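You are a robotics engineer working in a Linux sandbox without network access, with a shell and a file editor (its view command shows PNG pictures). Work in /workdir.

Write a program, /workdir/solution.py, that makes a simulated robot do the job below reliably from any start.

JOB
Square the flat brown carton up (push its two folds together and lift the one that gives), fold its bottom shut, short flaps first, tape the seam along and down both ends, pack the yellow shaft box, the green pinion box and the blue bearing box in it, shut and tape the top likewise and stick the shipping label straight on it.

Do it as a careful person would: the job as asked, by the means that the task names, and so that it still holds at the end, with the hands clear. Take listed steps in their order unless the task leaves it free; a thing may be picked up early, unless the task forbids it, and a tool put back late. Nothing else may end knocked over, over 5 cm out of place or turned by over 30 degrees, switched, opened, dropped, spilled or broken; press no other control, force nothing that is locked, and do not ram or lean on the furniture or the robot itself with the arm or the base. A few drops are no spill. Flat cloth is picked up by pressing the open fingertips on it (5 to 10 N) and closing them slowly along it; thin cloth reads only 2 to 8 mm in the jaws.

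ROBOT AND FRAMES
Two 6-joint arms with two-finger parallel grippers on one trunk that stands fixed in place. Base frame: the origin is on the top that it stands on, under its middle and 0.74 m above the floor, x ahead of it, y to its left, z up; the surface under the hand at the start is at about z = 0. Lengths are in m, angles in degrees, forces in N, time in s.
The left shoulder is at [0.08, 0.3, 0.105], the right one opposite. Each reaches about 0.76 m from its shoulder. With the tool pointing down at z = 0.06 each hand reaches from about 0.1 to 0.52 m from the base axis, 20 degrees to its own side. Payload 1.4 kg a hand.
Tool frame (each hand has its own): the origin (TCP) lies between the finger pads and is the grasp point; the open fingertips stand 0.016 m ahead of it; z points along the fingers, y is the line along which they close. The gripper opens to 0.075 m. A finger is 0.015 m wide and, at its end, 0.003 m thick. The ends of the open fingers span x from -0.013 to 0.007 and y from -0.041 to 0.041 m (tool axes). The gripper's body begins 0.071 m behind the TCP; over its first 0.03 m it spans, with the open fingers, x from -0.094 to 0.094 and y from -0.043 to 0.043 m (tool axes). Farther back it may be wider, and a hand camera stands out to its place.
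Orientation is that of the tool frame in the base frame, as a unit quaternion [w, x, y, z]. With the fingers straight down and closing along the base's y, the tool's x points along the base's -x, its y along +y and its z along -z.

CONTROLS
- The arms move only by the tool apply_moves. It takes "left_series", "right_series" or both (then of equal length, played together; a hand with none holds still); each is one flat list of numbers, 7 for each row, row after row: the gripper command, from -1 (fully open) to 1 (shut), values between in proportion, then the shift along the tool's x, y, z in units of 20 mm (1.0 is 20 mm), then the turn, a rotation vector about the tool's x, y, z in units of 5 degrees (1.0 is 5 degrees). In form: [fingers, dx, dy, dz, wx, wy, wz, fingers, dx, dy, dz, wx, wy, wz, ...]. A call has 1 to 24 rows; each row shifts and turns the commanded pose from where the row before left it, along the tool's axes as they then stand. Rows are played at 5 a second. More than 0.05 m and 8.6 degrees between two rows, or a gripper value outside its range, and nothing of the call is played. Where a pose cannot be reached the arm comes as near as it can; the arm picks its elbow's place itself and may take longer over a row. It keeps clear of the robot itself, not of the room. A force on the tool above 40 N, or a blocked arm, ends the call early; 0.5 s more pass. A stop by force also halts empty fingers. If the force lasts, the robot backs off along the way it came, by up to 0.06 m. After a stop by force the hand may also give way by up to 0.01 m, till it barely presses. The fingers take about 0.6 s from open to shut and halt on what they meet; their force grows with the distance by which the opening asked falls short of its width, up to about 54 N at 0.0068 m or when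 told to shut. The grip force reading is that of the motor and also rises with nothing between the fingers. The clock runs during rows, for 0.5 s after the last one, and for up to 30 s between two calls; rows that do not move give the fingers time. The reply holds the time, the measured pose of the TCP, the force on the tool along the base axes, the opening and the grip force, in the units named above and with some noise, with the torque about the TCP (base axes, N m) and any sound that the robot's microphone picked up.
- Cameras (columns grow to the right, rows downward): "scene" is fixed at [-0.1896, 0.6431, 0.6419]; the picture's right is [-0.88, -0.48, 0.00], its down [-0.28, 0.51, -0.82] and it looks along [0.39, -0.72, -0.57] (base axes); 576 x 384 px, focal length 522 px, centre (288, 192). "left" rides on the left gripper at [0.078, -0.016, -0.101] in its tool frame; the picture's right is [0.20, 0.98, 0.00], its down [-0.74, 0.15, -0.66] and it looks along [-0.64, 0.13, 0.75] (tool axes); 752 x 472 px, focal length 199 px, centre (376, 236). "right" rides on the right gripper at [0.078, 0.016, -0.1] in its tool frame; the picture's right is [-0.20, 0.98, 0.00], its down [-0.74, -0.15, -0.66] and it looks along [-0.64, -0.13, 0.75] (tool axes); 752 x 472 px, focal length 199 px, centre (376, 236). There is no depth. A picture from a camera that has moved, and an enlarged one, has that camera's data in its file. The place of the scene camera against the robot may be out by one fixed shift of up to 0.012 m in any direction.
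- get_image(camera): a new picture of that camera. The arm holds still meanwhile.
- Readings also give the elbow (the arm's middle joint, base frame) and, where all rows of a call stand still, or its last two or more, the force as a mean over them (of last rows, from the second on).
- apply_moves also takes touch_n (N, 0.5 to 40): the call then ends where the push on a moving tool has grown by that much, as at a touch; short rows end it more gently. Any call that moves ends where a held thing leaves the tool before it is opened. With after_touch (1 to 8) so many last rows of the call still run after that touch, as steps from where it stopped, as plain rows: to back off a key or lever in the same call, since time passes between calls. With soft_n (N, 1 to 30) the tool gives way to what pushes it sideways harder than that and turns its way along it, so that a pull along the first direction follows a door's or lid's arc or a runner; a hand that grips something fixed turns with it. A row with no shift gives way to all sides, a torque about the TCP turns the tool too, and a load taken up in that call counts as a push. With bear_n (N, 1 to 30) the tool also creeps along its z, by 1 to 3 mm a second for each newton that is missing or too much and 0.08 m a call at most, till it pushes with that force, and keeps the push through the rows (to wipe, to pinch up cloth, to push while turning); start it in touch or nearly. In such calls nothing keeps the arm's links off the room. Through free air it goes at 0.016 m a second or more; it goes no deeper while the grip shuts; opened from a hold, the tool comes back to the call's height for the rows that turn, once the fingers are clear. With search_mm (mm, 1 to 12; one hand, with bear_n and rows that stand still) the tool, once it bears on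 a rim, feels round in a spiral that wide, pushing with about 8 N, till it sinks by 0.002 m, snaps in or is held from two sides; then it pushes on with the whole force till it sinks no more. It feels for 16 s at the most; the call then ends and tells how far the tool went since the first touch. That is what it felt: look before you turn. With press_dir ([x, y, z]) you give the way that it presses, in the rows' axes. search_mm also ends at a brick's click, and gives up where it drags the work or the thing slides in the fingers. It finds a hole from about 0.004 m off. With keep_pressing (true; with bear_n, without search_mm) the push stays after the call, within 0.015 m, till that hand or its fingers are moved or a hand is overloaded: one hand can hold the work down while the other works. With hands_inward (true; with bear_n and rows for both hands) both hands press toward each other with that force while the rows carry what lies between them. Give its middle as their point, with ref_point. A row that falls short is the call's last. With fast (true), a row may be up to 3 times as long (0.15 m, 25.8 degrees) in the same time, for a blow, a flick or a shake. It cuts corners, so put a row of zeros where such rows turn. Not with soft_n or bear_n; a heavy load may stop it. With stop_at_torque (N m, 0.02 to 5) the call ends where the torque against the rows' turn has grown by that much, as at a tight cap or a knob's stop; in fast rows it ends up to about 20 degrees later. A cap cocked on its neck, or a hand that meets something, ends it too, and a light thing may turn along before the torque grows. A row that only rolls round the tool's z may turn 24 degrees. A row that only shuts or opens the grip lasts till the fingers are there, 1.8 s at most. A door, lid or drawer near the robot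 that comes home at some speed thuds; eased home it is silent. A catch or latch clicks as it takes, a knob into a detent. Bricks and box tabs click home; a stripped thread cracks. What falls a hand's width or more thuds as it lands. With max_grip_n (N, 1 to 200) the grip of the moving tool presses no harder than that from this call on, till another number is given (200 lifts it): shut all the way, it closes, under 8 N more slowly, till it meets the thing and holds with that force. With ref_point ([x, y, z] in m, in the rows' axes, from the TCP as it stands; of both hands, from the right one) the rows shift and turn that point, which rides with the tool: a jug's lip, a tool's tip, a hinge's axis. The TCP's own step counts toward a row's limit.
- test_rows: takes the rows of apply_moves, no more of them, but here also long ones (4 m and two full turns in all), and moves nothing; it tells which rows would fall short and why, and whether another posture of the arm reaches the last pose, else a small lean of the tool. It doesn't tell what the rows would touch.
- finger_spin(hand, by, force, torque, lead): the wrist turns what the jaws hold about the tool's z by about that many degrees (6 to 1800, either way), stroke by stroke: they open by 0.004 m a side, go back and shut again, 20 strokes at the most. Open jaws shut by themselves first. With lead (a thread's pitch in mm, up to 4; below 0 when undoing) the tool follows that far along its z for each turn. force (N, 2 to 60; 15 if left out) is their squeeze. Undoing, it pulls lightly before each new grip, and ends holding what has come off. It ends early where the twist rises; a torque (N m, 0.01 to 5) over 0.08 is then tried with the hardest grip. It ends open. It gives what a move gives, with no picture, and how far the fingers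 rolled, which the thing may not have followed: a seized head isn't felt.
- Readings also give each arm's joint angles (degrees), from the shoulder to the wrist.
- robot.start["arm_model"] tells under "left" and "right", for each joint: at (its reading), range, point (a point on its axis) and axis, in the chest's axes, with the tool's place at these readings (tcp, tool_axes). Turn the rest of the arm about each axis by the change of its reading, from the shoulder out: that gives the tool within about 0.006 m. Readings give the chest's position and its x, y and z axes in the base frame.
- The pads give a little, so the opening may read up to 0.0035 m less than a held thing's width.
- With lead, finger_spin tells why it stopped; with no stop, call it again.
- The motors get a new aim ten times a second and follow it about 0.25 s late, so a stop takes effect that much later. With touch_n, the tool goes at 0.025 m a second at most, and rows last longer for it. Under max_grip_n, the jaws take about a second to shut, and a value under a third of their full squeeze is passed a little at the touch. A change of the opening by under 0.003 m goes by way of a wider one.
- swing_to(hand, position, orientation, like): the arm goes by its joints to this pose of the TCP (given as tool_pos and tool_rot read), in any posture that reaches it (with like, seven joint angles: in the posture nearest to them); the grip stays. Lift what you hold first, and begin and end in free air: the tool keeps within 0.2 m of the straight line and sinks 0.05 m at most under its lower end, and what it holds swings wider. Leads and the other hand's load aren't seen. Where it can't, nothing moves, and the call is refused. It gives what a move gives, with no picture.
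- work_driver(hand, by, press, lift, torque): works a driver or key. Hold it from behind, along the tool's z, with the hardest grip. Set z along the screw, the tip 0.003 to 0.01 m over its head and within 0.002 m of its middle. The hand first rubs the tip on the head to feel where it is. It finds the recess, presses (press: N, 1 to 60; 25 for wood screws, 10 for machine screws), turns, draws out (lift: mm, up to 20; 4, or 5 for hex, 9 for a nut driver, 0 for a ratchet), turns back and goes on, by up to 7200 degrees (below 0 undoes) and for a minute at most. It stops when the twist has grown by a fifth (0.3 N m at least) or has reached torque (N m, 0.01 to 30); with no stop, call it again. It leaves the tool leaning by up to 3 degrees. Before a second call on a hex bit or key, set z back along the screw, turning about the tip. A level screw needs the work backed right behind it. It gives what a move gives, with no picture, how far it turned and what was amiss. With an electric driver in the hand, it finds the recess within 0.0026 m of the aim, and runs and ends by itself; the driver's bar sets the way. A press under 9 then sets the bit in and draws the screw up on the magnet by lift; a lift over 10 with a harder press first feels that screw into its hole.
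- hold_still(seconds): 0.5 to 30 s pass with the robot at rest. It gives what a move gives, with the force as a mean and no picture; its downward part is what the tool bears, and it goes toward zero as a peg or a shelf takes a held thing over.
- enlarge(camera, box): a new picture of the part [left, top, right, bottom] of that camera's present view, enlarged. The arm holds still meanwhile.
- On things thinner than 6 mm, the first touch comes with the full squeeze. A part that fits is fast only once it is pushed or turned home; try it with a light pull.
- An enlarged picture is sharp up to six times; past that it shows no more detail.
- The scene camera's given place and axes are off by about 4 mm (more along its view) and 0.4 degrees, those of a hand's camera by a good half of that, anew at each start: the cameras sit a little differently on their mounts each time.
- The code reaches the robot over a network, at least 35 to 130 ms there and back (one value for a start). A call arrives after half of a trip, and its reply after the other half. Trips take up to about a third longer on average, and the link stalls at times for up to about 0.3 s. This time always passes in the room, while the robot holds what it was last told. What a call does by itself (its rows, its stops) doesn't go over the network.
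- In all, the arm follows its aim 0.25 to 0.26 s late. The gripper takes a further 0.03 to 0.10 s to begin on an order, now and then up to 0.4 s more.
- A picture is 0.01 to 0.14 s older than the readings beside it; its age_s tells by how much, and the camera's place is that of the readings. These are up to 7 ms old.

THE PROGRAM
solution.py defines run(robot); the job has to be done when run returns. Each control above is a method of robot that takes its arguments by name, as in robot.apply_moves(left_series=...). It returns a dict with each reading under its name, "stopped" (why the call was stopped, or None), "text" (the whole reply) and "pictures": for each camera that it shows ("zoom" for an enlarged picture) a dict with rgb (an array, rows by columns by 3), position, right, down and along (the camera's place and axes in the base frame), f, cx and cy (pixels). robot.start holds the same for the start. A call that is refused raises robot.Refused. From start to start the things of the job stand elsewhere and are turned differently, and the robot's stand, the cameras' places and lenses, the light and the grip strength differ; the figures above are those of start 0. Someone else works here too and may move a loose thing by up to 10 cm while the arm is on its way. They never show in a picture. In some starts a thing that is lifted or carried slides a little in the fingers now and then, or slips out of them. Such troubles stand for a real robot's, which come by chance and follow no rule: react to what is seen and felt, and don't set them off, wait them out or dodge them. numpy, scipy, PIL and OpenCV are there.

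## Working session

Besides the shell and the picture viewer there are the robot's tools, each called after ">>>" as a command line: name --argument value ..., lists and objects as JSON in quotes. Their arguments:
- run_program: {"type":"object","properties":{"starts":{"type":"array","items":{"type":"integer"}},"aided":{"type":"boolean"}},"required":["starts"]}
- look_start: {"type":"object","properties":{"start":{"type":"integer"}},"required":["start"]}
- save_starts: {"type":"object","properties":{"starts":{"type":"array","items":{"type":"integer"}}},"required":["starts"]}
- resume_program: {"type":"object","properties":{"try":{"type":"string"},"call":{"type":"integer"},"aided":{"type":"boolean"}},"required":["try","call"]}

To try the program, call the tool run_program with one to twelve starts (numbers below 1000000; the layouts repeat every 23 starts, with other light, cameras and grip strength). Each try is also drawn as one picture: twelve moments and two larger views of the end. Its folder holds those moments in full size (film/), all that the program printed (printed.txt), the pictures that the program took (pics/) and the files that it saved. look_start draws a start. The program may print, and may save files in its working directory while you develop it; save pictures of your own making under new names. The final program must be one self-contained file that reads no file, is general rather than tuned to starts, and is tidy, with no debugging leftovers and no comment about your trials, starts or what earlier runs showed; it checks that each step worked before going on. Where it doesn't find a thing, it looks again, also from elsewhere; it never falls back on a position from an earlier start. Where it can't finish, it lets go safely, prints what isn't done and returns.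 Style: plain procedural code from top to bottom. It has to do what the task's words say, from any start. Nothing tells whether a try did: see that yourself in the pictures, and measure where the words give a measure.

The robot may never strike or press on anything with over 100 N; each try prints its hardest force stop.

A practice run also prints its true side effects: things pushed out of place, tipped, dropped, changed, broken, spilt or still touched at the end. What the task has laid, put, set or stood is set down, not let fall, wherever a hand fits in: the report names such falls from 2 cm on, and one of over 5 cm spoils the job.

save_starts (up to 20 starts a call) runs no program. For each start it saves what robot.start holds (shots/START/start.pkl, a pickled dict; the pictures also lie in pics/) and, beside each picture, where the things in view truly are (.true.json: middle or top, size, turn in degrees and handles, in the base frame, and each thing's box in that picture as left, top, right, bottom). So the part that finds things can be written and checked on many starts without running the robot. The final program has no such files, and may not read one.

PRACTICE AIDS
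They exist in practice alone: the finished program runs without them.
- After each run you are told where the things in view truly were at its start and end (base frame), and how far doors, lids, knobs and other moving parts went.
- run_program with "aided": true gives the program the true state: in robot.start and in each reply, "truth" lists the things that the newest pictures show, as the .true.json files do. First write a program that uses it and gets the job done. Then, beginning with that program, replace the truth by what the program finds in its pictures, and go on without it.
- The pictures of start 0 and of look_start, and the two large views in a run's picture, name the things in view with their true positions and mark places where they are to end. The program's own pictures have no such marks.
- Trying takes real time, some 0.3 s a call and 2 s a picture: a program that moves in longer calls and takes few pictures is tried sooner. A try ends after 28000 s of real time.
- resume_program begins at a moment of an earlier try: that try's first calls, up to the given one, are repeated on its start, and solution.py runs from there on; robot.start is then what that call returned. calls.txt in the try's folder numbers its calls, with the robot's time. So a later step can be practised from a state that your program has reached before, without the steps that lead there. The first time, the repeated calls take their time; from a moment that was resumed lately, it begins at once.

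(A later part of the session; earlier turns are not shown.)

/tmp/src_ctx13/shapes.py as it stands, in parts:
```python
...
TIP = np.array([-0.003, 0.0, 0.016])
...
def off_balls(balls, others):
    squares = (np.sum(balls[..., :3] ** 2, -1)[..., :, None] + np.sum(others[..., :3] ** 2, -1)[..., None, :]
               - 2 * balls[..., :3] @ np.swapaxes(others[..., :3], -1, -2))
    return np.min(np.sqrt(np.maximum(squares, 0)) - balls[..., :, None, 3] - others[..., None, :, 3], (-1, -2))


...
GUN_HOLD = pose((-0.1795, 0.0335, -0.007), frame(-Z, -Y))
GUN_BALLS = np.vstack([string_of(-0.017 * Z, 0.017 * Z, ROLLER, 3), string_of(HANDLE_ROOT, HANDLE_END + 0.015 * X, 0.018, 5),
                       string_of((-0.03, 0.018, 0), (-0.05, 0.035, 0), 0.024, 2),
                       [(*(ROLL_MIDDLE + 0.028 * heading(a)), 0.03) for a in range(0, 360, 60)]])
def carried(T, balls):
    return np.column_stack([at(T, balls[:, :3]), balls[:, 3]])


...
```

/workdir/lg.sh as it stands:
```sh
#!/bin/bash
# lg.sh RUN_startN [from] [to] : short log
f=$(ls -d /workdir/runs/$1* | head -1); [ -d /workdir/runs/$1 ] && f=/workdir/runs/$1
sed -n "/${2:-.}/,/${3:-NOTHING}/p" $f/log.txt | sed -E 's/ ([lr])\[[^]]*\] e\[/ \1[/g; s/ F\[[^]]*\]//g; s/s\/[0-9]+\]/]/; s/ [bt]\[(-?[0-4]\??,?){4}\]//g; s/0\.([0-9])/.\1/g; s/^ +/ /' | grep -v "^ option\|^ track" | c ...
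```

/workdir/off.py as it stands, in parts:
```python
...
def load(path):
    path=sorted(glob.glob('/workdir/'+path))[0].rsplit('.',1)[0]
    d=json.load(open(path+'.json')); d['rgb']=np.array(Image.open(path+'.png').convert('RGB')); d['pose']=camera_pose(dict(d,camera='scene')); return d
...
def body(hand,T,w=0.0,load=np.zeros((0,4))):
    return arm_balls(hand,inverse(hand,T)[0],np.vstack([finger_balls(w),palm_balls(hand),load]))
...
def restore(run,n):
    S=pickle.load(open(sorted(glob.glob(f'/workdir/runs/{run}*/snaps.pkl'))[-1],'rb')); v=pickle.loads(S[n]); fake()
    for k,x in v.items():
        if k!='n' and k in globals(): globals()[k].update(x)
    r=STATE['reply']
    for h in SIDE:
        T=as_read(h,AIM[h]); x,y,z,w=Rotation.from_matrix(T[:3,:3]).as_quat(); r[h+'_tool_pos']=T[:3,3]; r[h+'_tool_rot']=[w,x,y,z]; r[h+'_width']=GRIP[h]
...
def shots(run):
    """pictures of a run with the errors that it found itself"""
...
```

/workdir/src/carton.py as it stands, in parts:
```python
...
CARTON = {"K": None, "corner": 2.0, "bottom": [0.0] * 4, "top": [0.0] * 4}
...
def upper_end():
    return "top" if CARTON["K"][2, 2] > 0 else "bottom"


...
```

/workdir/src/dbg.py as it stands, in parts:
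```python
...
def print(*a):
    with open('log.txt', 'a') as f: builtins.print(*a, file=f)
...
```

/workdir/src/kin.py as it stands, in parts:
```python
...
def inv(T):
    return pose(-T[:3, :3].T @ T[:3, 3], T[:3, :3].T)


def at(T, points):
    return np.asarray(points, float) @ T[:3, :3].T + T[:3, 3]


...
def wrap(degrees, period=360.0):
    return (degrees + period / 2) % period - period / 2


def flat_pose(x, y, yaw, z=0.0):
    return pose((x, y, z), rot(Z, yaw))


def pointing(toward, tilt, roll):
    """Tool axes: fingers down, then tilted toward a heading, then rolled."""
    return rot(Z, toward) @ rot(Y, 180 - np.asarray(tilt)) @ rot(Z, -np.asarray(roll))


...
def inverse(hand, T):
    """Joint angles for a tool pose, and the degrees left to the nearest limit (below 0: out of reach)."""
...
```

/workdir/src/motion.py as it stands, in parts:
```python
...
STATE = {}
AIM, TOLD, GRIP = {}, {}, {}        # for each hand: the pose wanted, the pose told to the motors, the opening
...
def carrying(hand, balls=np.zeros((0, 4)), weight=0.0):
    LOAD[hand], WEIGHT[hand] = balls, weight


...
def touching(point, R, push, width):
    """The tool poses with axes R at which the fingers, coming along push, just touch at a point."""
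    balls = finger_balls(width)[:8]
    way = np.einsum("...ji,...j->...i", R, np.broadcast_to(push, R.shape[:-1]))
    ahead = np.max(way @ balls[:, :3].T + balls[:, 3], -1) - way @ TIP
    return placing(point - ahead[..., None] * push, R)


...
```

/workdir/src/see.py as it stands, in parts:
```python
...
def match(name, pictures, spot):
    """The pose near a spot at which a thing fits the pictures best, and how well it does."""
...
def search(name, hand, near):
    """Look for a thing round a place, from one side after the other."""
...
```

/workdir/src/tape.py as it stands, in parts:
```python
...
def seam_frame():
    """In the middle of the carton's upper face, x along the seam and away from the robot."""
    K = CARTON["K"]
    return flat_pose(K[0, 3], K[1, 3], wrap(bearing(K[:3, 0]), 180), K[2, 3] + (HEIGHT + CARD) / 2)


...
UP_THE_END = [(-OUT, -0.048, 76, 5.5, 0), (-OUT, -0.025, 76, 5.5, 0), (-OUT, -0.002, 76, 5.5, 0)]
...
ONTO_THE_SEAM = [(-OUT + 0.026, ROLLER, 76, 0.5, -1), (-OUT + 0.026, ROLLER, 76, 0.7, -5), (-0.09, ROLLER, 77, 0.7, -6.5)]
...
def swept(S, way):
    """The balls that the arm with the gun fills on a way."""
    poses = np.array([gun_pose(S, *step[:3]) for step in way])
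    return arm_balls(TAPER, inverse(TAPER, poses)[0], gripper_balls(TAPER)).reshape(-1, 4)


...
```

```bash
cd /workdir && W=190 ./lg.sh 082_start166 "call 490" | grep -v "^#" | head -30; echo; W=190 ./lg.sh 082_start164 "fold the bottom" "tape laid" | head -30
```

```text
== call 490: flaps
 pair 1207 998 cost .13 .16 room .032
[762] bent: l[9 -16 23] 6d r[22 29 50] 13d | K[.249 .006 .052] yaw-154 up+z~0 c89 b[90?,90,90?,90] t[91,90,90,90]
[764] free: l[1 0 -2] 1d r[1 -2 -1] 0d | K[.249 .006 .052] yaw-154 up+z~0 c89 b[90?,90,90?,90] t[91,53,88,51]
 carton .67 c92 err [-1  0  1] [0 0 1] c3.4
 carton .71 c92 err [-1  0  1] [0 0 2] c3.4
Could not fold the top shut: the carton can't be made out.
 at fold_shut:2170 see_carton:1339
== call 506: trouble
 carton .73 c92 err [-1  1  1] [0 0 3] c3.4
 carton .66 c92 err [-1  1  1] [0 0 3] c3.4
Could not fold the top shut: the carton can't be made out.
 at see_carton:1339
== call 519: trouble
 carton .74 c92 err [-1  1  1] [0 0 3] c3.4
 carton .86 c92 err [-1  2  1] [0 0 3] c3.4
 carton .91 c92 err [-1  2  1] [0 0 1] c3.4
== call 533: fold the top shut
 saw tape gun left [.211 .532] .92 err [-2  7] .6
 stop: stopped in row 22 (left hand): the arm was blocked; the commanded pose is now the measured one
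 swing left None [.009 2.001]
 hub 0 2650 2663 1468
[834] hold: r[27 54 66] 17d | K[.255 .003 .052] yaw-156 up+z~0 c89 b[90?,90,90?,90?] t[91,78,89,68]
 stop: aside -.011
 stop: aside .022
 stop: aside -.033
 TEXT 864 left hand out of reach, approached as far as the arm can: row 1 (row 1: the arm would meet the other arm; short by .004 m and 1.0 degrees)
 stop: left hand out of reach, approached as far as the arm can: row 1 (row 1: the arm would meet the other arm; short by .004 m and 1.0 degrees)
 TEXT 865 left hand out of reach, approached as far as the arm can: row 1 (row 1: the arm would meet the other arm; short by .01 m and 1.0 degrees)
 stop: left hand out of reach, approached as far as the arm can: row 1 (row 1: the arm would meet the other arm; short by .01 m and 1.0 degrees)

== call 223: fold the bottom shut
 saw tape gun left [.248 .542] .93 err [-4  3] .8
 stop: stopped in row 22 (left hand): the arm was blocked; the commanded pose is now the measured one
 swing left None [.006 1.48 ]
 hub 1006 3043 1881 1830
 saw tape gun left [.246 .52 ] .89 err [-6 -1] 2.8
 saw tape gun left [.244 .519] .68 err [ 0 -1] .0
 saw tape gun left [.242 .522] .92 err [-4  1] .5
 hub 355 3228 2641 1691
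 saw tape gun left [.24  .512] .92 err [-4  2] .6
 saw tape gun left [.242 .509] .69 err [ 0 -1] -.3
 saw tape gun left [.241 .511] .93 err [-3  1] .4
 hub 0 2508 2573 1484
[483] hold: r[26 50 72] 19d | K[.256 .008 .136] yaw25 up-z~0 c89 b[90,78,89,67]
#300 d[4 2 -6] a78 err[-7 -0 -7] K[6 -9] -3 
#301 d[12 1 -6] a79 err[-7 -1 -7] K[6 -9] -3 
#302 d[15 3 -8] a80 err[-10 0 -6] K[ 6 -10] -3 rip
#303 d[17 2 -4] a78 err[-10 -1 -6] K[ 6 -10] -4 
#304 d[18 4 -12] a79 err[-10 -0 -6] K[ 6 -10] -3 
#305 d[18 3 -11] a79 err[-11 -0 -6] K[ 6 -10] -3 rip
#306 d[18 -0 -10] a78 err[-10 0 -6] K[ 6 -11] -3 
#307 d[23 -3 -4] a79 err[-10 -0 -5] K[ 6 -11] -3 
#308 d[25 -0 -10] a79 err[-10 -0 -6] K[ 6 -11] -3 
#309 d[26 2 -16] a80 err[-11 -0 -6] K[ 6 -11] -3 
#310 d[27 6 -22] a80 err[-10 -0 -7] K[ 6 -11] -3 
#311 d[28 7 -27] a81 err[-10 -0 -7] K[ 6 -11] -3 
Could not tape the bottom: the roller has run off the seam.
 at tape_seam:2150 with_gun:2107 lay_tape:2077 roll:2015
== call 311: trouble
 saw tape gun left [.239 .513] .92 err [-4  3] 1.0
```

```bash
cd /workdir && cat src/see.py | grep -v '^$' | sed -n 1,135p
```

```text
# ---------------------------------------------------------------- finding the loose things
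BOXES = {"yellow shaft box": (0.165, 0.036, 0.034), "green pinion box": (0.054, 0.054, 0.03), "blue bearing box": (0.052, 0.052, 0.02)}
GUN, LABEL, LEAFLET = "tape gun", "shipping label", "leaflet"
LABEL_SIZE, FEEDER_HEIGHT = np.array([0.1, 0.076, 0.0]), 0.075      # the label's x points on to its feeder
# For each thing: the height of its frame over the table, and its shape. The first part is the one to look out for.
LOOKS = {name: (size[2] / 2, [(cuboid(0, size), colour), (cuboid(0.5 * Z, (1, 1, 0)) * size, colour), (cuboid((0, -0.29, 0.5), (1, 0.42, 0)) * size, 0)])
         for (name, size), colour in zip(BOXES.items(), (YELLOW, GREEN, BLUE))}
LOOKS[GUN] = GUN_LEVEL, [(cylinder(ROLL_MIDDLE, HUB, 0.024, 0.026), RED),
                         (cuboid((HANDLE_ROOT + HANDLE_END) / 2, (0.1335, 0.022, 0.028)), RED),
                         (cylinder(0, ROLLER, -0.024, 0.024), ORANGE), (cylinder(0, ROLLER, 0.024, 0.026), 0),
                         (cylinder(ROLL_MIDDLE, ROLL, -0.024, 0.024), ORANGE), (cylinder(ROLL_MIDDLE, HUB, 0.024, 0.026), RED)]
LOOKS[LABEL] = FEEDER_HEIGHT, [(cuboid((0.037, 0, -0.0385), (0.11, 0.12, 0.073)), DARK), (cuboid(0, LABEL_SIZE), WHITE)]
PLACE = {}
def put(name, T):
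    points = np.vstack([points for points, _ in LOOKS[name][1]])
    PLACE[name], WORLD[name] = T, [block(T @ pose((points.min(0) + points.max(0)) / 2), np.ptp(points, axis=0))]
def likely_spots(colour, height, width, pictures, near, within):
    """Places where the pictures agree best that they show a patch of a colour."""
    steps = np.arange(-within, within, 0.005)
    spots = np.stack(np.meshgrid(near[0] + steps, near[1] + steps, height), -1)[:, :, 0]
    maps = [sampled(p, spots) for p in pictures]
    share = sum((m["colours"] & colour) > 0 for m in maps) / (0.5 + sum(m["seen"] > 0 for m in maps))
    reach = np.min([np.linalg.norm(spots - arm_base(hand), axis=-1) for hand in SIDE], 0)
    share = cv2.GaussianBlur(share, (0, 0), width / 0.015) * (reach < 0.62)
    for _ in range(3):
        if share.max() > 0.08:
            spot = spots.reshape(-1, 3)[share.argmax()]
            share = share * (np.linalg.norm(spots - spot, axis=-1) > max(0.07, width))
            yield spot
def match(name, pictures, spot):
    """The pose near a spot at which a thing fits the pictures best, and how well it does."""
    level, shape = LOOKS[name]
    key, colour, extent = shape[0][0].mean(0), shape[0][1], np.ptp(shape[0][0], axis=0)
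    radius = 0.03 + extent[0] / 2 + max(np.linalg.norm(points - key, axis=1).max() for points, _ in shape)
    views = [view_of(p, spot, radius) for p in pictures]
    views = sorted(views, key=lambda view: -view["sharp"] * np.count_nonzero(view["colours"][80:180, 80:180] & colour))[:5]
    # Glare tells nothing of the colour under it.
    views = [dict(view, edges=edges(view), seen=view["seen"] * ((view["colours"] != WHITE) | (name == LABEL))) for view in views]
    def lying(change):
        return moved(pose((*spot[:2], level)), change) @ pose(-key * (1, 1, 0))
    def merit(change):
        there = placed(lying(change), shape)
        return score(views, there) + 12 * sum(along_edges(view, there) for view in views)
    rough = []
    for quarter, along in zip(*grid(range(0, 360, 90), np.linspace(-0.25, 0.25, 3) * extent[0] if extent[0] > 0.15 else 0)):
        more, aside, yaw = grid((-0.015, 0, 0.015), (-0.015, 0, 0.015), quarter + np.arange(0, 90, 10))
        guesses = (along + more)[:, None] * heading(yaw) + aside[:, None] * heading(yaw + 90) + np.outer(yaw, Z)
        rough.append(climb(merit, guesses, (0.008, 0.008, 5), 4))
    if name in PLACE:
        rough.append(np.array([*(at(PLACE[name], key) - spot)[:2], bearing(PLACE[name][:3, 0])]))
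    T = lying(max((climb(merit, [guess], (0.005, 0.005, 3), 10) for guess in rough[-1:] + sorted(rough, key=merit)[-3:]), key=merit))
    return T, likeness(views, placed(T, shape), colour * (colour != DARK))
def spot_in(name, pictures, near, within):
    """Look for a thing in some pictures, and note its place if it is there."""
    found, best = None, 0.45
    level, ((points, colour), *_) = LOOKS[name]
    for spot in likely_spots(colour, level + points[:, 2].mean(), np.ptp(points[:, 1]), pictures, near, within):
        T, alike = match(name, pictures, spot)
        dbg_thing(name, T, alike, pictures)  # DBG
        if alike > best:
            found, best = T, alike
        if best > 0.65:
            break
    if found is not None:
        put(name, found)
    return found is not None
def search(name, hand, near):
    """Look for a thing round a place, from one side after the other."""
    inward = bearing(arm_base(hand) - near)
    for around, within in ((0, 0.2), (70, 0.25), (-70, 0.3), (180, 0.35)):
        pictures = [look(hand, near * (1, 1, 0) + 0.12 * heading(inward + around) + 0.3 * Z, near), scene_near(near, 2 * within)]
        if spot_in(name, pictures[:1], near, within) or spot_in(name, pictures[1:], near, within):
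            return
    raise Trouble(f"the {name} is nowhere to be seen")
def still_there(name, hand):
    """Look at a thing from where the hand is, else from elsewhere. Tells whether it has kept its place."""
    before = PLACE[name]
    near = at(before, LOOKS[name][1][0][0].mean(0))
    if not spot_in(name, [take(hand)], near, 0.12):
        here = AIM[hand]
        search(name, hand, near)
        travel(hand, here)
    return gap(PLACE[name], before)[0] < 0.02
def put_leaflet(T):
    PLACE[LEAFLET], WORLD[LEAFLET] = T, leaflet_blocks(T)
def see_leaflet(pictures, guesses):
    """Find the leaflet by its edges, near one of some poses."""
    middle = guesses[len(guesses) // 2]
    views = [view_of(p, middle[:3, 3] + 0.12 * Z, 0.35) for p in pictures]
    views = sorted(views, key=lambda view: -tally([view], shape_of(leaflet_blocks(middle)))[1])[:8]
    views = [dict(view, edges=edges(view)) for view in views]
    def merit(place):
        return sum(along_edges(view, shape_of(leaflet_blocks(flat_pose(*place)))) for view in views)
    around = np.column_stack(grid(np.linspace(-0.024, 0.024, 5), (-0.01, 0, 0.01), (-4, 0, 4)))
    places = np.vstack([(T[0, 3], T[1, 3], bearing(T[:3, 0])) + around for T in guesses])
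    put_leaflet(flat_pose(*climb(merit, places, (0.006, 0.006, 2), 8)))
    dbg_thing(LEAFLET, PLACE[LEAFLET], 0, pictures)  # DBG
def find_leaflet(pictures, marks):
    """If it stands ahead of the robot, its print gives many marks high over the table."""
    marks = marks[np.all(np.abs(marks - (0.4, 0, 0.19)) < (0.2, 0.5, 0.1), 1)]
    print("   marks ahead", len(marks))  # DBG
    if len(marks) > 50:
        normal = min(rot(Z, range(-30, 31)) @ rot(Y, LEAFLET_LEAN)[:, 0], key=lambda n: np.ptp(np.percentile(marks @ n, (15, 85))))
        board = leaflet_blocks(flat_pose(0, 0, bearing(normal)))[0][0]
        depth = (np.median(marks @ normal) - board[:3, 3] @ normal) / cos(LEAFLET_LEAN)
        sideways = np.median(marks @ board[:3, 1]) + np.linspace(-0.18, 0.18, 13)
        see_leaflet(pictures, flat_pose(0, 0, bearing(normal)) @ pose(depth * X + np.outer(sideways, Y)))
def table_edge(pictures, nearest):
    """A frame on the table's far edge, x outward: the line in the table's plane along which the pictures agree on an edge."""
    x, y = np.meshgrid(np.arange(0, 1, 0.004), np.arange(-0.6, 0.6, 0.01))
    steps, counts = 0, 0.5
    for p in pictures:
        hidden = painted(dict(p, seen=np.uint8(p["robot"])), shape_of(WORLD[LEAFLET], wider=0.01)) > 0 if LEAFLET in WORLD else False
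        strip = sampled(dict(p, robot=p["robot"] | hidden), np.stack([x, y, 0 * x], -1))
        seen = cv2.erode(strip["seen"], np.ones((5, 5))) > 0
        step = np.abs(np.gradient(cv2.GaussianBlur(np.log(strip["rgb"] + 20.0), (0, 0), 1), axis=1)).max(-1)
        steps, counts = steps + np.minimum(step, 0.06) * seen, counts + seen
    def agreement(line):
        columns = np.int32((line[0] - y[:, 0] * sin(line[1]) / cos(line[1])) / 0.004)
        return np.median((steps / counts)[range(len(y)), columns])
    ahead, yaw = max(zip(*grid(np.arange(nearest, 0.7, 0.004), range(-20, 21))), key=agreement)
    print("   edge", round(ahead, 3), yaw, round(agreement((ahead, yaw)), 3))  # DBG
    return flat_pose(ahead, 0, yaw)
def nearer_hand(place):
    return "left" if place[1] > 0 else "right"
def survey():
    """Learn the errors of the arms and the cameras, and where everything is. Behind the leaflet the table meets the wall."""
    WORLD["room"] = [block(pose((-0.3, 0, 0.13)), (0.42, 2, 0.27))]
    pictures, marks = look_round()
    mark("calibrated")  # DBG
    STATE["scene"] = take("scene")
    learn_tints(pictures + [STATE["scene"]])
    find_leaflet(pictures, marks)
    STATE["edge"] = table_edge(pictures, PLACE[LEAFLET][0, 3] + 0.1 if LEAFLET in PLACE else 0.26)
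    if LEAFLET in PLACE:
```

```bash
cd /workdir && cat > astride.py <<'EOF'
exec(open('/workdir/off.py').read())
import re
for pat in sys.argv[1:]:
  A=[]
  for d in sorted(glob.glob(f'runs/{pat}_*')):
    L=open(d+'/log.txt').read().splitlines(); R=pickle.load(open(d+'/rec.pkl','rb'))
    before=None
    for i,l in enumerate(L):
        f=re.search(r'K\[(.*?)\] yaw(\S+) up([+-])z.* b\[(.*?)\] t\[(.*?)\]',l)
        if not f: continue
        st=([float(x) for x in f[1].split()],wrap(float(f[2]),180),[float(x.strip('?')) for x in (f[4] if f[3]=='-' else f[5]).split(',')[1::2]])
        if before and ' hold: ' in l and 'w0.00' not in l:
            t=int(re.match(r'\[(\d+)s',l)[1]); S=flat_pose(*before[0][:2],before[1],before[0][2]+0.053)
            rs=[r for r in R if r[0]=='right' and t-12<r[1]<t+0.6 and abs(at(inv(S),at(r[2],TIP))[2]-0.075)<0.02]
            if rs:
                r=rs[-1]; aim=at(inv(S),at(r[2],TIP)); p=at(inv(S),at(r[3],TIP)); bf=at(inv(S),at(r[3],[(0.005,0.04,0.016),(0.005,-0.04,0.016)]))
                mv=at(inv(S),st[0])
                A.append([*(1000*(p-aim)),*(1000*bf[0]),*(1000*bf[1]),*before[2],1000*mv[0],1000*mv[1],*st[2]])
                if min(st[2])<88 or abs(mv[1])>0.005 or pat=='082': print(d[5:],f[3],re.search(r'option right (\d+)',L[i-1]+L[i-2]+L[i-3])[1],np.round(A[-1]).astype(int))
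        before=st
  A=np.array(A)
  for k,n in enumerate('lagx lagy lagz bx by bz fx fy fz f1 f3 mvx mvy'.split()): print('  ',n,np.percentile(A[:,k],[0,5,25,50,75,95,100]).round(0))
EOF
python3 astride.py 082 '0[78][3490]'
```

```text
082_start161 - 184 [ -4   2   1  46  33  64  95 -30  64  51  50   1   1  90  90]
082_start161 + 184 [ -5   1   2  40  33  66  92 -28  66  51  53  -1   0  90  90]
082_start162 - 184 [ -4  -1   4  46  32  68  96 -29  67  48  47   0   1  90  90]
082_start162 + 184 [ -4   0   7  42  33  73  95 -28  71  52  50   0   0  90  90]
082_start163 - 184 [  3  -3  -2  57  32  61 107 -30  61  49  50   0   1  90  90]
082_start163 + 184 [  3  -1  -1  56  35  63 107 -27  63  49  53   0  -1  90  90]
082_start164 - 184 [ -2   0   1  47  37  64  97 -25  64  49  45   6  -7  78  67]
082_start164 - 184 [ -1   0   1  46  37  65  98 -24  64  48  45   0  -2  90  90]
082_start164 + 184 [ -4   1   4  43  37  69  94 -25  69  53  51   0   0  90  90]
082_start166 - 184 [ -3  -3   4  49  32  67  99 -31  67  47  51   1   0  89  90]
082_start166 + 184 [ -3   2   2  45  40  66  98 -20  66  53  51   4  -5  78  68]
082_start168 - 184 [ -4  -3   6  44  33  70  96 -28  70  48  47   0  -2  90  90]
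082_start168 - 184 [ -2  -3   5  47  32  69  98 -29  68  53  53   0  -2  90  90]
082_start168 + 184 [ -2   0   2  46  36  66  97 -26  66  53  51   0   0  90  90]
082_start173 - 184 [ -4   2   8  45  36  72  98 -24  71  52  48  -1   1  90  90]
082_start175 - 184 [  1  -2   4  49  33  68 100 -28  68  49  49   0  -1  90  90]
082_start179 - 184 [ -3  -2   3  42  31  67  95 -29  67  48  50   0  -1  90  90]
082_start179 + 184 [ -3  -2   6  42  31  71  94 -30  71  52  50   0   0  90  90]
082_start180 - 184 [  0  -2   6  49  32  70 101 -28  69  46  48   0  -2  90  90]
082_start180 + 184 [  2   0   9  49  31  74 101 -29  74  53  51   0  -1  90  90]
082_start182 - 184 [  0  -7   7  48  29  70 101 -31  70  48  46   0  -1  90  90]
082_start182 + 184 [ -2  -3   7  43  31  71  96 -29  71  52  52   0   0  90  90]
082_start202 - 184 [  0  -7   6  50  29  70 103 -30  69  48  49   0  -1  90  90]
082_start202 + 184 [  0   1   1  48  37  66 102 -23  66  52  52  -1   0  90  90]
   lagx [-5. -4. -4. -2.  0.  3.  3.]
   lagy [-7. -6. -3. -1.  0.  2.  2.]
   lagz [-2. -1.  2.  4.  6.  8.  9.]
   bx [40. 42. 44. 46. 49. 55. 57.]
   by [29. 30. 32. 33. 36. 37. 40.]
   bz [61. 63. 66. 68. 70. 72. 74.]
   fx [ 92.  94.  96.  98. 101. 106. 107.]
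   fy [-31. -31. -30. -28. -26. -23. -20.]
   fz [61. 64. 66. 67. 70. 71. 74.]
   f1 [46. 47. 48. 50. 52. 53. 53.]
   f3 [45. 45. 48. 50. 51. 53. 53.]
   mvx [-1. -1. -0.  0.  0.  4.  6.]
   mvy [-7. -5. -2. -1.  0.  1.  1.]
073_start70 - 162 [  1   1   0  61  32  64 108 -33  64  49  50  -7  -8  88  90]
073_start72 - 162 [ -1  -4   5  61  23  68 107 -43  68  47  50 -11  -8  83  90]
073_start88 + 158 [ -2  -5  -1  56  24  63 101 -42  63  52  47   8  15  82  90]
074_start110 - 162 [ -3  -1   8  56  28  71 104 -35  71  48  48  -8  -6  85  90]
080_start139 - 162 [ -1   0   3  65  30  66 111 -35  66  50  44   0   2  64  62]
080_start145 - 162 [ -3  -2   4  60  26  68 106 -39  67  50  48  -6  -7  87  90]
080_start156 - 162 [ -4  -3   3  59  28  66 107 -37  66  48  47  -8  -4  79  89]
080_start156 - 162 [ -1  -3   0  62  26  63 108 -39  63  48  51  -8  -6  79  90]
080_start156 - 161 [ -3  -1   0  60  28  64 106 -37  64  44  53  -7  -7  78  90]
   lagx [-9. -6. -4. -2. -1.  1.  4.]
   lagy [-9. -5. -3. -1.  1.  4.  7.]
   lagz [-3. -2.  2.  4.  6.  8. 11.]
   bx [48. 53. 56. 59. 61. 65. 66.]
   by [22. 23. 26. 28. 30. 33. 35.]
   bz [61. 62. 66. 68. 70. 72. 75.]
   fx [ 94.  99. 102. 104. 107. 110. 113.]
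   fy [-44. -43. -40. -38. -35. -32. -29.]
   fz [61. 62. 65. 68. 70. 72. 75.]
   f1 [42. 46. 48. 51. 52. 53. 90.]
   f3 [44. 47. 49. 50. 52. 52. 90.]
   mvx [-11.  -7.  -0.   0.   0.   1.   8.]
   mvy [-8. -5. -1.  0.  0.  1. 15.]
```

```bash
cd /workdir && cat > /tmp/a.py <<'EOF'
exec(open('/workdir/off.py').read())
for run,t,K,yaw in (('082_start164',483,(.256,.008,.136),25),('082_start166',834,(.255,.003,.052),24),('082_start162',None,None,None),('080_start139',None,None,None)):
    if t is None:
        l=[l for l in open(f'runs/{run}/log.txt') if ' hold: ' in l][0]; t=int(re.match(r'\[(\d+)s',l)[1]); f=re.search(r'K\[(.*?)\] yaw(\S+)',l); K=[float(x) for x in f[1].split()]; yaw=wrap(float(f[2]),180)
    S=flat_pose(K[0],K[1],yaw,K[2]+0.053); print(run)
    for h,c,A,T,F,M,why in pickle.load(open(f'runs/{run}/rec.pkl','rb')):
        if h=='right' and t-8<c<t+6:
            print(round(c,1),(1000*at(inv(S),at(T,[(0.005,0.04,0.016),(0.005,-0.04,0.016),(-0.013,0.04,0.016),(-0.013,-0.04,0.016)]))).round().astype(int).tolist(),(T[:3,2]@S[:3,:3]).round(2),(-np.array(F)@S[:3,:3]).round(), inverse(h,T)[0].round())
EOF
python3 /tmp/a.py; ls runs/082_start166/film runs/082_start164/film
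```

```text
082_start164
479.2 [[38, 46, 65], [93, -12, 65], [46, 54, 79], [101, -4, 79]] [ 0.55  0.53 -0.64] [-2. -3. -2.] [50.  3. 80. 49. 14. 12.]
482.3 [[43, 56, 11], [99, -1, 11], [50, 63, 25], [106, 6, 25]] [ 0.57  0.56 -0.6 ] [ 1. -2. -6.] [51. -0. 98. 30. 15. 12.]
483.2 [[42, 56, 11], [98, -2, 10], [50, 63, 25], [106, 6, 25]] [ 0.57  0.56 -0.6 ] [ -3.  -3. -10.] [51. -0. 98. 31. 15. 11.]
484.4 [[42, 56, 11], [98, -2, 10], [50, 63, 25], [106, 6, 25]] [ 0.57  0.56 -0.6 ] [ 1. -1. -9.] [51. -0. 98. 31. 15. 11.]
485.8 [[42, 56, 11], [98, -2, 11], [50, 63, 25], [106, 6, 25]] [ 0.57  0.56 -0.6 ] [ -2.  -2. -10.] [51. -0. 98. 31. 15. 11.]
486.9 [[42, 55, 11], [97, -2, 10], [49, 63, 25], [105, 5, 25]] [ 0.57  0.56 -0.6 ] [-3. -2. -8.] [51. -0. 98. 31. 15. 11.]
488.1 [[42, 55, 11], [98, -3, 11], [50, 62, 25], [105, 5, 25]] [ 0.57  0.56 -0.6 ] [-3. -2. -9.] [51. -0. 98. 31. 15. 11.]
082_start166
830.2 [[39, 47, 66], [94, -11, 66], [48, 55, 80], [102, -4, 80]] [ 0.56  0.53 -0.64] [-1. -1. -2.] [ 50.  -2. 104.  28.  13.  11.]
833.4 [[43, 57, 10], [99, 0, 9], [51, 64, 24], [107, 7, 23]] [ 0.56  0.56 -0.61] [-1. -2. -9.] [ 50.   1. 116.  12.  15.  11.]
834.4 [[41, 55, 10], [97, -2, 8], [49, 63, 24], [105, 6, 23]] [ 0.55  0.56 -0.62] [-4. -5. -8.] [ 50.   0. 117.  13.  15.  11.]
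835.6 [[41, 55, 9], [97, -2, 8], [49, 63, 23], [105, 6, 22]] [ 0.56  0.56 -0.61] [ -1.  -2. -11.] [ 50.   0. 117.  12.  15.  11.]
837.1 [[40, 55, 9], [97, -2, 8], [49, 63, 23], [105, 6, 22]] [ 0.55  0.56 -0.62] [-2. -3. -9.] [ 50.   0. 117.  13.  15.  11.]
838.3 [[41, 55, 9], [97, -2, 8], [49, 63, 23], [105, 6, 22]] [ 0.55  0.56 -0.62] [-4. -4. -8.] [ 50.   0. 117.  13.  15.  11.]
839.5 [[40, 55, 9], [97, -2, 8], [49, 63, 24], [105, 6, 22]] [ 0.55  0.56 -0.62] [-3. -2. -7.] [ 50.   0. 117.  13.  15.  11.]
082_start162
354.7 [[45, 32, 69], [96, -29, 68], [54, 40, 83], [105, -21, 82]] [ 0.58  0.5  -0.65] [3. 1. 2.] [49.  3. 79. 50. 15. 12.]
357.6 [[46, 36, 9], [98, -25, 8], [55, 43, 23], [107, -18, 22]] [ 0.58  0.51 -0.63] [-1.  0. -8.] [49. -1. 98. 34. 15. 12.]
358.6 [[37, 30, 0], [89, -30, -2], [46, 38, 14], [98, -23, 12]] [ 0.55  0.5  -0.67] [  0.  -1. -11.] [49. -1. 98. 37. 15. 13.]
359.8 [[39, 31, -1], [91, -30, -2], [48, 38, 13], [100, -22, 11]] [ 0.56  0.5  -0.67] [  0.  -0. -11.] [49. -1. 98. 36. 15. 13.]
361.2 [[40, 30, -1], [92, -30, -2], [49, 38, 12], [101, -23, 11]] [ 0.56  0.49 -0.67] [  1.   1. -11.] [49. -1. 98. 36. 15. 13.]
362.5 [[36, 31, 0], [88, -30, -2], [45, 38, 13], [98, -22, 11]] [ 0.55  0.49 -0.67] [ -1.   1. -11.] [49. -0. 97. 37. 15. 13.]
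363.6 [[35, 30, 0], [88, -30, -2], [45, 38, 13], [97, -23, 11]] [ 0.55  0.49 -0.68] [ -2.  -1. -12.] [49. -1. 98. 37. 15. 13.]
364.9 [[35, 31, 0], [87, -30, -2], [44, 39, 14], [96, -22, 11]] [ 0.55  0.5  -0.67] [ -1.   0. -13.] [49. -1. 98. 37. 15. 12.]
080_start139
408.3 [[64, 30, 66], [112, -34, 66], [73, 37, 80], [121, -27, 80]] [ 0.61  0.46 -0.64] [2. 1. 2.] [49.  2. 80. 48.  9.  7.]
412.4 [[81, 43, 24], [130, -21, 25], [89, 49, 39], [138, -15, 40]] [ 0.67  0.51 -0.54] [-1. -0. -2.] [49. -1. 99. 26. 10.  7.]
415.9 [[78, 39, 24], [126, -24, 25], [85, 45, 39], [134, -18, 40]] [ 0.67  0.5  -0.55] [-1. -1. -1.] [49. -2. 99. 26. 10.  7.]
runs/082_start164/film:
00_0s.png
01_71s.png
02_161s.png
03_271s.png
04_402s.png
05_507s.png
06_570s.png
07_702s.png
08_804s.png
09_870s.png
10_962s.png
11_1042s.png

runs/082_start166/film:
00_0s.png
01_48s.png
02_139s.png
03_203s.png
04_316s.png
05_383s.png
06_489s.png
07_557s.png
08_696s.png
09_792s.png
10_909s.png
11_948s.png
```

```bash
cd /workdir && grep -c "meet the other" runs/07[349]_*/log.txt runs/08[02]_*/log.txt | grep -v ":0" ; cat > /tmp/a.py <<'EOF'
exec(open('/workdir/off.py').read())
restore('082_start162',[k for k in sorted(pickle.load(open('runs/082_start162/snaps.pkl','rb'))) if k>200][1])
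S=seam_frame(); print(S[:3,3], CARTON[upper_end()])
STATE['gun hold']=GUN_HOLD; carrying('left',carried(inv(GUN_HOLD),GUN_BALLS),3.9); GRIP['left']=0.022
sw=swept(S,UP_THE_END + ONTO_THE_SEAM)
for spot,tw in (((0.088,0,0),35),((0.078,0.008,0),40),((0.078,0.003,0),40),((0.082,0.003,0),35),((0.082,0.003,0),38),((0.082,0.003,0),40),((0.085,0.003,0),35)):
    out=[]
    for tilt in (35,40,45,50,55):
        T=S@touching(np.array(spot),pointing(tw,tilt,0),-Z,0.075)
        b=body('right',T,0.075); out.append(round(1000*off_balls(b,sw)))
    print(spot,tw,out,(1000*at(inv(S),at(T,[(0.005,0.04,0.016),(0.005,-0.04,0.016)]))).round().tolist())
A=[]
for d in sorted(glob.glob('runs/07[349]_*')+glob.glob('runs/08[02]_*')):
    R=pickle.load(open(d+'/rec.pkl','rb'))
    for l in open(d+'/log.txt'):
        if ' hold: ' in l and 'w0.00' not in l:
            f=re.search(r'K\[(.*?)\] yaw(\S+) up([+-])z.* b\[(.*?)\] t\[(.*?)\]',l)
            if not f: continue
            t=int(re.match(r'\[(\d+)s',l)[1]); K=[float(x) for x in f[1].split()]; S=flat_pose(K[0],K[1],wrap(float(f[2]),180),K[2]+0.053)
            r=[r for r in R if r[0]=='right' and r[1]<t+0.6][-1]
            if abs(r[3][2,1])>0.2 or at(inv(S),at(r[3],TIP))[0]<0.045: continue
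            p=1000*at(inv(S),at(r[3],(0.005,0,0.016))); fl=[float(x.strip('?')) for x in (f[4] if f[3]=='-' else f[5]).split(',')[1::2]]
            A.append([*p,*fl])
            if min(fl)<88: print(d[5:],p.round(),fl)
A=np.array(A); ok=A[:,3:].min(1)>=88
print(np.percentile(A[ok,:3],[0,5,50,95,100],axis=0).round(1))
EOF
python3 /tmp/a.py
```

```text
runs/073_start88/log.txt:2
runs/082_start161/log.txt:8
runs/082_start166/log.txt:6
runs/082_start180/log.txt:2
[0.2493 0.0073 0.19  ] [88, 0, 88, 0]
(0.088, 0, 0) 35 [20, 20, 17, 19, 25] [[61.0, 30.0, -1.0], [107.0, -35.0, -1.0]]
(0.078, 0.008, 0) 40 [17, 16, 14, 18, 24] [[49.0, 36.0, -1.0], [100.0, -26.0, -1.0]]
(0.078, 0.003, 0) 40 [20, 19, 18, 23, 28] [[49.0, 31.0, -1.0], [100.0, -31.0, -1.0]]
(0.082, 0.003, 0) 35 [17, 15, 12, 16, 19] [[55.0, 33.0, -1.0], [101.0, -32.0, -1.0]]
(0.082, 0.003, 0) 38 [19, 18, 17, 20, 25] [[54.0, 32.0, -1.0], [103.0, -31.0, -1.0]]
(0.082, 0.003, 0) 40 [21, 21, 20, 23, 29] [[53.0, 31.0, -1.0], [104.0, -31.0, -1.0]]
(0.085, 0.003, 0) 35 [17, 16, 13, 16, 21] [[58.0, 33.0, -1.0], [104.0, -32.0, -1.0]]
073_start72 [92.  0. -2.] [83.0, 90.0]
073_start88 [ 71. -31.  -1.] [82.0, 90.0]
074_start110 [89.  5. -1.] [85.0, 90.0]
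080_start139 [106.  11.  25.] [64.0, 62.0]
080_start145 [91.  3. -1.] [87.0, 90.0]
080_start156 [93.  2.  0.] [79.0, 89.0]
080_start156 [95.  3. -1.] [79.0, 90.0]
080_start156 [95.  6. -1.] [78.0, 90.0]
082_start164 [70. 27. 11.] [78.0, 67.0]
082_start166 [69. 27.  9.] [78.0, 68.0]
[[ 59.1 -14.9  -5.3]
 [ 63.9 -12.2  -4.7]
 [ 75.5  -4.5  -2.2]
 [ 85.7   4.2  -0.9]
 [ 93.8   7.9  -0.6]]
```

```bash
cd /workdir && W=150 ./lg.sh 082_start166 "TEXT 865" | grep -v "^#" | head -40; sed -n 135,300p src/see.py | grep -v '^$' | sed -n '18,200p'
```

```text
 TEXT 865 left hand out of reach, approached as far as the arm can: row 1 (row 1: the arm would meet the other arm; short by .01 m and 1.0 degrees)
 stop: left hand out of reach, approached as far as the arm can: row 1 (row 1: the arm would meet the other arm; short by .01 m and 1.0 degrees)
Could not tape the top: the tape does not take.
 at tape_seam:2150 with_gun:2107 lay_tape:2078 stick:2028
== call 577: trouble
 TEXT 866 right hand out of reach, approached as far as the arm can: row 1 (row 1: the arm would meet the other arm; short by .013 m and 3.0 degrees)
 stop: right hand out of reach, approached as far as the arm can: row 1 (row 1: the arm would meet the other arm; short by .013 m and 3.0 degrees)
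 settle left .048 11.1
 swing left None [.003 .596]
 saw tape gun left [.209 .531] .91 err [-2  8] .5
 settle right .051 11.0
 swing right None [.005 1.425]
 carton .68 c92 err [1 1 1] [0 0 2] c3.5
 carton .90 c92 err [0 0 1] [0 0 3] c3.5
 carton .90 c92 err [0 0 1] [0 0 1] c3.5
 pair 1720 141 cost .67 .15 room .168
[918] squeeze: l[-9 12 -13] 5d r[8 -9 -7] 3d | K[.268 -.029 .052] yaw-166 up+z~0 c88 b[90?,90,90?,90?] t[91,52,88,51]
[920] half: l[-13 15 -14] 6d r[11 -10 -7] 3d | K[.26 -.015 .052] yaw-161 up+z~0 c88 b[90?,90,90?,90?] t[91,52,88,51]
[921] carried: l[-17 19 -17] 8d r[12 -9 -6] 4d | K[.252 .002 .052] yaw-157 up+z~0 c88 b[90?,90,90?,90?] t[91,52,88,51]
 carton .69 c92 err [0 1 1] [0 0 1] c3.5
 carton .72 c92 err [0 1 1] [0 0 2] c3.5
Could not tape the top: the carton can't be made out.
 at tape_seam:2149 bring:1460 see_carton:1339
== call 620: trouble
 carton .69 c92 err [-1  0  1] [0 0 1] c3.5
 carton .72 c92 err [1 1 1] [0 0 2] c3.5
Could not tape the top: the carton can't be made out.
 at see_carton:1339
== call 633: trouble
Not done: tape the top, stick the label on, put things back
== call 633: end
    return "left" if place[1] > 0 else "right"
def survey():
    """Learn the errors of the arms and the cameras, and where everything is. Behind the leaflet the table meets the wall."""
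    WORLD["room"] = [block(pose((-0.3, 0, 0.13)), (0.42, 2, 0.27))]
    pictures, marks = look_round()
    mark("calibrated")  # DBG
    STATE["scene"] = take("scene")
    learn_tints(pictures + [STATE["scene"]])
    find_leaflet(pictures, marks)
    STATE["edge"] = table_edge(pictures, PLACE[LEAFLET][0, 3] + 0.1 if LEAFLET in PLACE else 0.26)
    if LEAFLET in PLACE:
        WORLD["room"].append(block(STATE["edge"] @ pose(0.08 * X), (0.2, 3, 3)))
    if not spot_in(GUN, pictures, np.zeros(3), 0.9):
        raise Trouble("the tape gun is nowhere to be seen")
    gun = PLACE[GUN][:3, 3]
    STATE["packer"] = OTHER[nearer_hand(gun)]
    for name, hand, near in [(LABEL, nearer_hand(gun), gun)] + [(name, STATE["packer"], 0.2 * X) for name in BOXES]:
        if not spot_in(name, pictures, near, 0.4):
            search(name, hand, near)
    find_flat_carton(pictures)
    STATE.update(pusher=nearer_hand(CARTON["K"][:3, 0]), homes=dict(PLACE))
# ---------------------------------------------------------------- finding the carton
def carton_shape(**changes):
    return shape_of(carton_at(**changes), BROWN)
def carton_views(pictures, middle, radius):
    """Views of a place, less what the other things may hide."""
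    views = [view_of(p, middle, radius) for p in pictures]
    for view in views:
        free = painted(view, shape_of(things("carton", "room"), wider=0.008)) == 0
        view.update(seen=view["seen"] * free, colours=view["colours"] * free)
    return views
def match_carton(views, reach, K, corner):
    """The pose and the corner angle, near those given, at which the carton's outline fits best, and how well it does."""
    loose = not any(CARTON["bottom"][k] > 60 for k in (0, 2))
    def state(change):
        angle = np.clip(corner + change[3], *((2, 135) if loose else (87, 92)))
        return {"K": on_table(moved(K, change), corner=angle), "corner": angle}
    def merit(change):
        return score(views, carton_shape(**state(change)))
    guesses = np.random.default_rng(0).uniform(-1, 1, (int(3000 * reach), 4)) * (reach, reach, 600 * reach, 400 * reach)
    found = state(climb(merit, [np.zeros(4), *guesses], (0.012, 0.012, 5, 5)))
    return likeness(views, carton_shape(**found), BROWN), found
def see_flaps(views):
    """Correct the angles of the upper flaps where the outline clearly speaks against them, the worst one first."""
    end, changes = upper_end(), [(k, angle) for k in range(4) for angle in (0, 25, 50)] + [(0, 90), (2, 90)]
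    for _ in range(4):
        options = [CARTON[end]] + [[angle if i == k else old for i, old in enumerate(CARTON[end])] for k, angle in changes]
        merits = np.array([score(views, carton_shape(**{end: angles})) for angles in options])
        if merits.max() < 1.012 * merits[0]:
            return
        print("      flaps", CARTON[end], options[merits.argmax()], (100 * merits.max() / merits[0] - 100).round(1))  # DBG
        set_carton(**{end: options[merits.argmax()]})
        set_carton(**match_carton(views, 0.01, CARTON["K"], CARTON["corner"])[1])
def see_heading(scene):
    """From afar, the fixed camera tells better than the hands' cameras how the standing carton is turned.
    That takes a plain background."""
    K = CARTON["K"]
    alike, found = match_carton(carton_views([scene], K[:3, 3], 0.28), 0.01, K, CARTON["corner"])
    if alike > 0.8 and LEAFLET not in PLACE:
        set_carton(K=moved(K, (0, 0, 0.7 * np.clip(wrap(bearing(found["K"][:3, 0]) - bearing(K[:3, 0])), -7, 7))))
    dbg_carton(alike, CARTON)  # DBG
def carton_outline(scene):
    """Where the fixed camera shows card, and where it could, at and next to the carton."""
    view, = carton_views([scene], CARTON["K"][:3, 3], 0.32)
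    near = cv2.dilate(painted(view, carton_shape()), np.ones((25, 25))) > 0
    contents = painted(view, [(at(PLACE[name], cuboid(0, np.add(size, 0.025))), 1) for name, size in BOXES.items()])
    arms = np.vstack([body_now(hand) for hand in SIDE])
    arms[:, 3] += 0.11 * arms[:, 2]         # Close to the camera, their outline is less sure.
    return view["colours"] & BROWN > 0, near & (contents == 0) & ~covered(view, arms) & (cv2.erode(view["seen"], np.ones((7, 7))) > 0)
def carton_stayed():
    """Make sure that the fixed camera shows the carton as it did when that was last looked at."""
    (before, seen_before), (now, seen_now) = STATE["outline"], carton_outline(take("scene"))
    changed = cv2.erode(np.uint8((before ^ now) & seen_before & seen_now), np.ones((3, 3)))
    share = changed.sum() / (1000 + np.count_nonzero((before | now) & seen_before & seen_now))
    print(f"   stayed {share:.3f}", np.count_nonzero((before | now) & seen_before & seen_now)) if share > 0.004 else 0  # DBG
    if share > 0.04:
        raise Trouble("the carton has been moved")
def see_carton(*others):
    """Look where the carton is: about as it should be, or else at one of some other poses, each with its corner angle."""
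    for reach in (0.02, 0.15):
        views = carton_views(overview(), CARTON["K"][:3, 3], 0.27 + reach / 2)
        alike, found = max((match_carton(views, reach, *guess) for guess in ((CARTON["K"], CARTON["corner"]), *others)), key=lambda fit: fit[0])
        dbg_carton(alike, found)  # DBG
        if alike > (0.87 if reach < 0.1 else 0.75):
            set_carton(**found)
            scene = take("scene")
            if abs(CARTON["K"][2, 2]) > 0.9:
                see_flaps(views)
                see_heading(scene)
            STATE["outline"] = carton_outline(scene)
            return
    raise Trouble("the carton can't be made out")
def slots_show(pictures, K):
    """How much darker it is where the slots between the upper flaps of a flat carton would be."""
    x, z = np.meshgrid(np.linspace(-0.055, -0.015, 41), [s * v for s in (1, -1) for v in np.linspace(0.065, 0.125, 10)])
    depths = [0.0]
    for p in pictures:
        strip = sampled(p, at(K, np.stack([x, 0 * x - 0.006, z], -1)))
        rows = strip["rgb"][strip["seen"].all(1)][..., 0] + 1.0
        depths += list(1 - rows.min(1) / np.median(rows, 1))
    return np.mean(depths)
def find_flat_carton(pictures):
    """Find it by its outline. The fold that rises is the one farther from the slots."""
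    for spot in likely_spots(BROWN, 0.01, 0.25, pictures, 0.2 * X, 0.7):
        views = sorted(carton_views(pictures, spot, 0.32), key=lambda view: -np.count_nonzero(view["colours"] & BROWN))[:8]
        set_carton(K=pose(spot, rot(X, -90)))
        rough = max((moved(CARTON["K"], (0, 0, yaw)) for yaw in range(0, 180, 10)), key=lambda K: score(views, carton_shape(K=K)))
        alike, found = match_carton(views, 0.04, rough, 2)
        dbg_carton(alike, found); print("   slots", [slots_show(pictures, moved(found["K"], (0, 0, a))).round(2) for a in (0, 180)])  # DBG
        if alike > 0.7:
            set_carton(K=max((moved(found["K"], (0, 0, yaw)) for yaw in (0, 180)), key=lambda K: slots_show(pictures, K)))
            STATE["outline"] = carton_outline(take("scene"))
            return
    raise Trouble("the flat carton is nowhere to be seen")
```

```bash
cd /workdir && grep -v '^$' src/fit.py; cat > /tmp/a.py <<'EOF'
exec(open('/workdir/off.py').read())
P=shots('082_start166')
print([(p['n'],p['camera']) for p in P if 345<p['n']<380 or 495<p['n']<520])
EOF
python3 /tmp/a.py; grep -h "^ *carton 0" runs/082_start166/log.txt | awk '{print $2}' | tr '\n' ' '
```

```text
# ---------------------------------------------------------------- matching shapes to pictures
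# A shape is a list of convex parts, each with its colour; they are painted one over the other.
BROWN, ORANGE, YELLOW, GREEN, BLUE, RED, WHITE, DARK = (1 << k for k in range(8))
# For each colour: its range of hues, and its least strength where it is darker and where it is lighter than the table.
HUES = {BROWN: (-67, -45, 0.23, 0.23), ORANGE: (-70, -45, 0.66, 0.66), YELLOW: (-98, -72, 0.55, 0.12),
        GREEN: (-162, -122, 0.33, 0.12), BLUE: (100, 145, 0.33, 0.45), RED: (-28, 8, 0.45, 0.3)}
TINT = {}       # for each camera: how it shows the grey table
def pixel_grid(shape):
    return np.stack(np.meshgrid(np.arange(shape[1]), np.arange(shape[0])), -1)
def learn_tints(pictures):
    samples = {camera: [] for camera in CAMERA_ERROR}
    for p in pictures:
        rgb, spot = p["rgb"] + 1.0, on_level(p, pixel_grid(p["rgb"].shape), 0)
        table = np.all(np.abs(spot - 0.17 * X) < (0.17, 0.38, 0.01), -1) & ~p["robot"] & (rgb.min(-1) > np.maximum(50, 0.68 * rgb.max(-1)))
        samples[p["camera"]].append(rgb[table] / rgb[table][:, 1:2])
    TINT.update({camera: np.median(np.vstack(found), 0) for camera, found in samples.items()})
def colours(picture, rgb, seen):
    """For each pixel the sum of the colours that it may be called."""
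    rgb = (cv2.GaussianBlur(np.float32(rgb), (0, 0), 0.7) + 1) / np.float32(TINT[picture["camera"]])
    u, v = np.log(rgb[..., 0] / rgb[..., 1]), np.log(rgb[..., 2] / rgb[..., 1])
    hue, strength, light = np.degrees(np.arctan2(v, u)), np.hypot(u, v), rgb.max(-1)
    grey = seen & (strength < 0.2)
    level = np.percentile(light[grey], 60) if grey.any() else 128
    masks = {colour: (hue > low) & (hue < high) & (strength > np.interp(light / level, (0.9, 1.2), least)) & (light > 25)
             for colour, (low, high, *least) in HUES.items()}
    masks.update({WHITE: grey & (light > min(1.2 * level, 245)), DARK: (strength < 0.3) & (light < 0.62 * level)})
    return np.uint8(sum(colour * (mask & seen) for colour, mask in masks.items()))
def sampled(picture, points):
    """What a picture shows at a grid of places: the picture's part, where it shows any, and the colours."""
    uv = np.float32(np.clip(project(picture, points), -9, 9000))
    seen = cv2.remap(np.uint8(~picture["robot"]), uv, None, cv2.INTER_NEAREST) > 0
    rgb = cv2.remap(picture["rgb"], uv, None, cv2.INTER_LINEAR, borderMode=cv2.BORDER_REPLICATE)
    return {"rgb": rgb, "seen": np.uint8(255 * seen), "colours": colours(picture, rgb, seen)}
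def view_of(picture, middle, radius, size=260):
    """The picture as if the camera had looked straight at a place."""
    eye = picture["pose"][:3, 3]
    f = size / 2 / np.tan(np.arcsin(min(0.8, radius / np.linalg.norm(middle - eye))))
    view = {"pose": pose(eye, frame(middle - eye, picture["pose"][:3, 1])), "f": f, "cx": size / 2, "cy": size / 2}
    return {**view, **sampled(picture, eye + rays(view, pixel_grid((size, size)))), "sharp": min(1.0, picture["f"] / f)}
def hulls(view, shape):
    pixels = np.int32(16 * project(view, np.vstack([points for points, _ in shape])).clip(-2000, 2000))
    return [cv2.convexHull(corners) for corners in np.split(pixels, np.cumsum([len(points) for points, _ in shape])[:-1])]
def painted(view, shape):
    canvas = np.zeros_like(view["seen"])
    for hull, (_, colour) in zip(hulls(view, shape), shape):
        cv2.fillConvexPoly(canvas, hull, colour, shift=4)
    return canvas
def edges(view):
    """Above 0 where a view shows an edge and below 0 where it is even."""
    blur = 0.6 + 0.6 / view["sharp"]
    light = cv2.GaussianBlur(np.log(np.float32(view["rgb"]) + 20), (0, 0), blur)
    step = np.hypot(*np.gradient(light, axis=(0, 1))).max(-1) * blur
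    return (np.tanh(step / 0.09) - 0.45) * (view["seen"] > 0)
def along_edges(view, shape):
    canvas = np.zeros_like(view["seen"])
    for hull in hulls(view, shape):
        cv2.fillConvexPoly(canvas, hull, 0, shift=4)
        cv2.polylines(canvas, [hull], True, 1, shift=4)
    return view["sharp"] * view["edges"][canvas > 0].sum()
def tally(views, shape):
    """How many of a shape's pixels show its colour, how many show anything, and how many it has."""
    canvases = [painted(view, shape) for view in views]
    return sum(view["sharp"] * np.array([cv2.countNonZero(part) for part in (canvas & view["colours"], canvas & view["seen"], canvas)])
               for view, canvas in zip(views, canvases))
def score(views, shape):
    return tally(views, shape) @ (2, -1, 0)
def likeness(views, shape, colour):
    """From 0 to 1: how well a shape covers what the views show of a colour, and nothing else."""
    right, seen, whole = tally(views, shape)
    left_over = sum(view["sharp"] * np.count_nonzero((view["colours"] & colour) * (painted(view, shape) == 0)) for view in views)
    return right / max(seen + 0.7 * left_over, 0.25 * whole, 1)
def climb(merit, guesses, spread, rounds=14):
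    """The values near the best of some guesses that have the most merit."""
    random, spread = np.random.default_rng(0), np.diag(np.asarray(spread, float))
    best = np.asarray(max(guesses, key=merit), float)
    for _ in range(rounds):
        steps = random.normal(size=(4 + 3 * len(best), len(best))) @ spread.T
        steps = np.vstack([steps, -steps, 0 * best])
        good = steps[np.argsort([-merit(best + step) for step in steps])[:len(steps) // 5]]
        best = best + good.mean(0)
        spread = np.linalg.cholesky(0.35 * spread @ spread.T + 0.65 * good.T @ good / len(good))
    return best
def moved(T, change):
    """A pose shifted along the table and turned on the spot."""
    return pose(T[:3, 3] + (change[0], change[1], 0), rot(Z, change[2]) @ T[:3, :3])
def placed(T, shape):
    return [(at(T, points), colour) for points, colour in shape]
def cuboid(middle, size):
    return middle + np.column_stack(grid(*[(-0.5, 0.5)] * 3)) * size
def shape_of(blocks, colour=1, wider=0.0):
    return [(at(T, cuboid(0, 2 * half + wider)), colour) for T, half in blocks]
def cylinder(middle, radius, low, high):
    return np.vstack([middle + radius * heading(np.arange(0, 360, 20)) + z * Z for z in (low, high)])
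[(348, 'left'), (349, 'right'), (350, 'scene'), (354, 'right'), (358, 'right'), (362, 'right'), (374, 'right'), (500, 'left'), (501, 'right'), (505, 'left'), (506, 'right'), (513, 'left'), (514, 'right'), (518, 'left'), (519, 'right')]
0.89 0.70 0.91 0.77 0.89 0.96 0.93 0.95 0.89 0.94 0.94 0.95 0.79 0.75 0.90 0.77 0.80 0.93 0.87 0.94 0.94 0.94 0.94 0.94 0.94 0.95 0.94 0.67 0.71 0.73 0.66 0.74 0.86 0.91 0.68 0.90 0.90 0.69 0.72 0.69 0.72 
```

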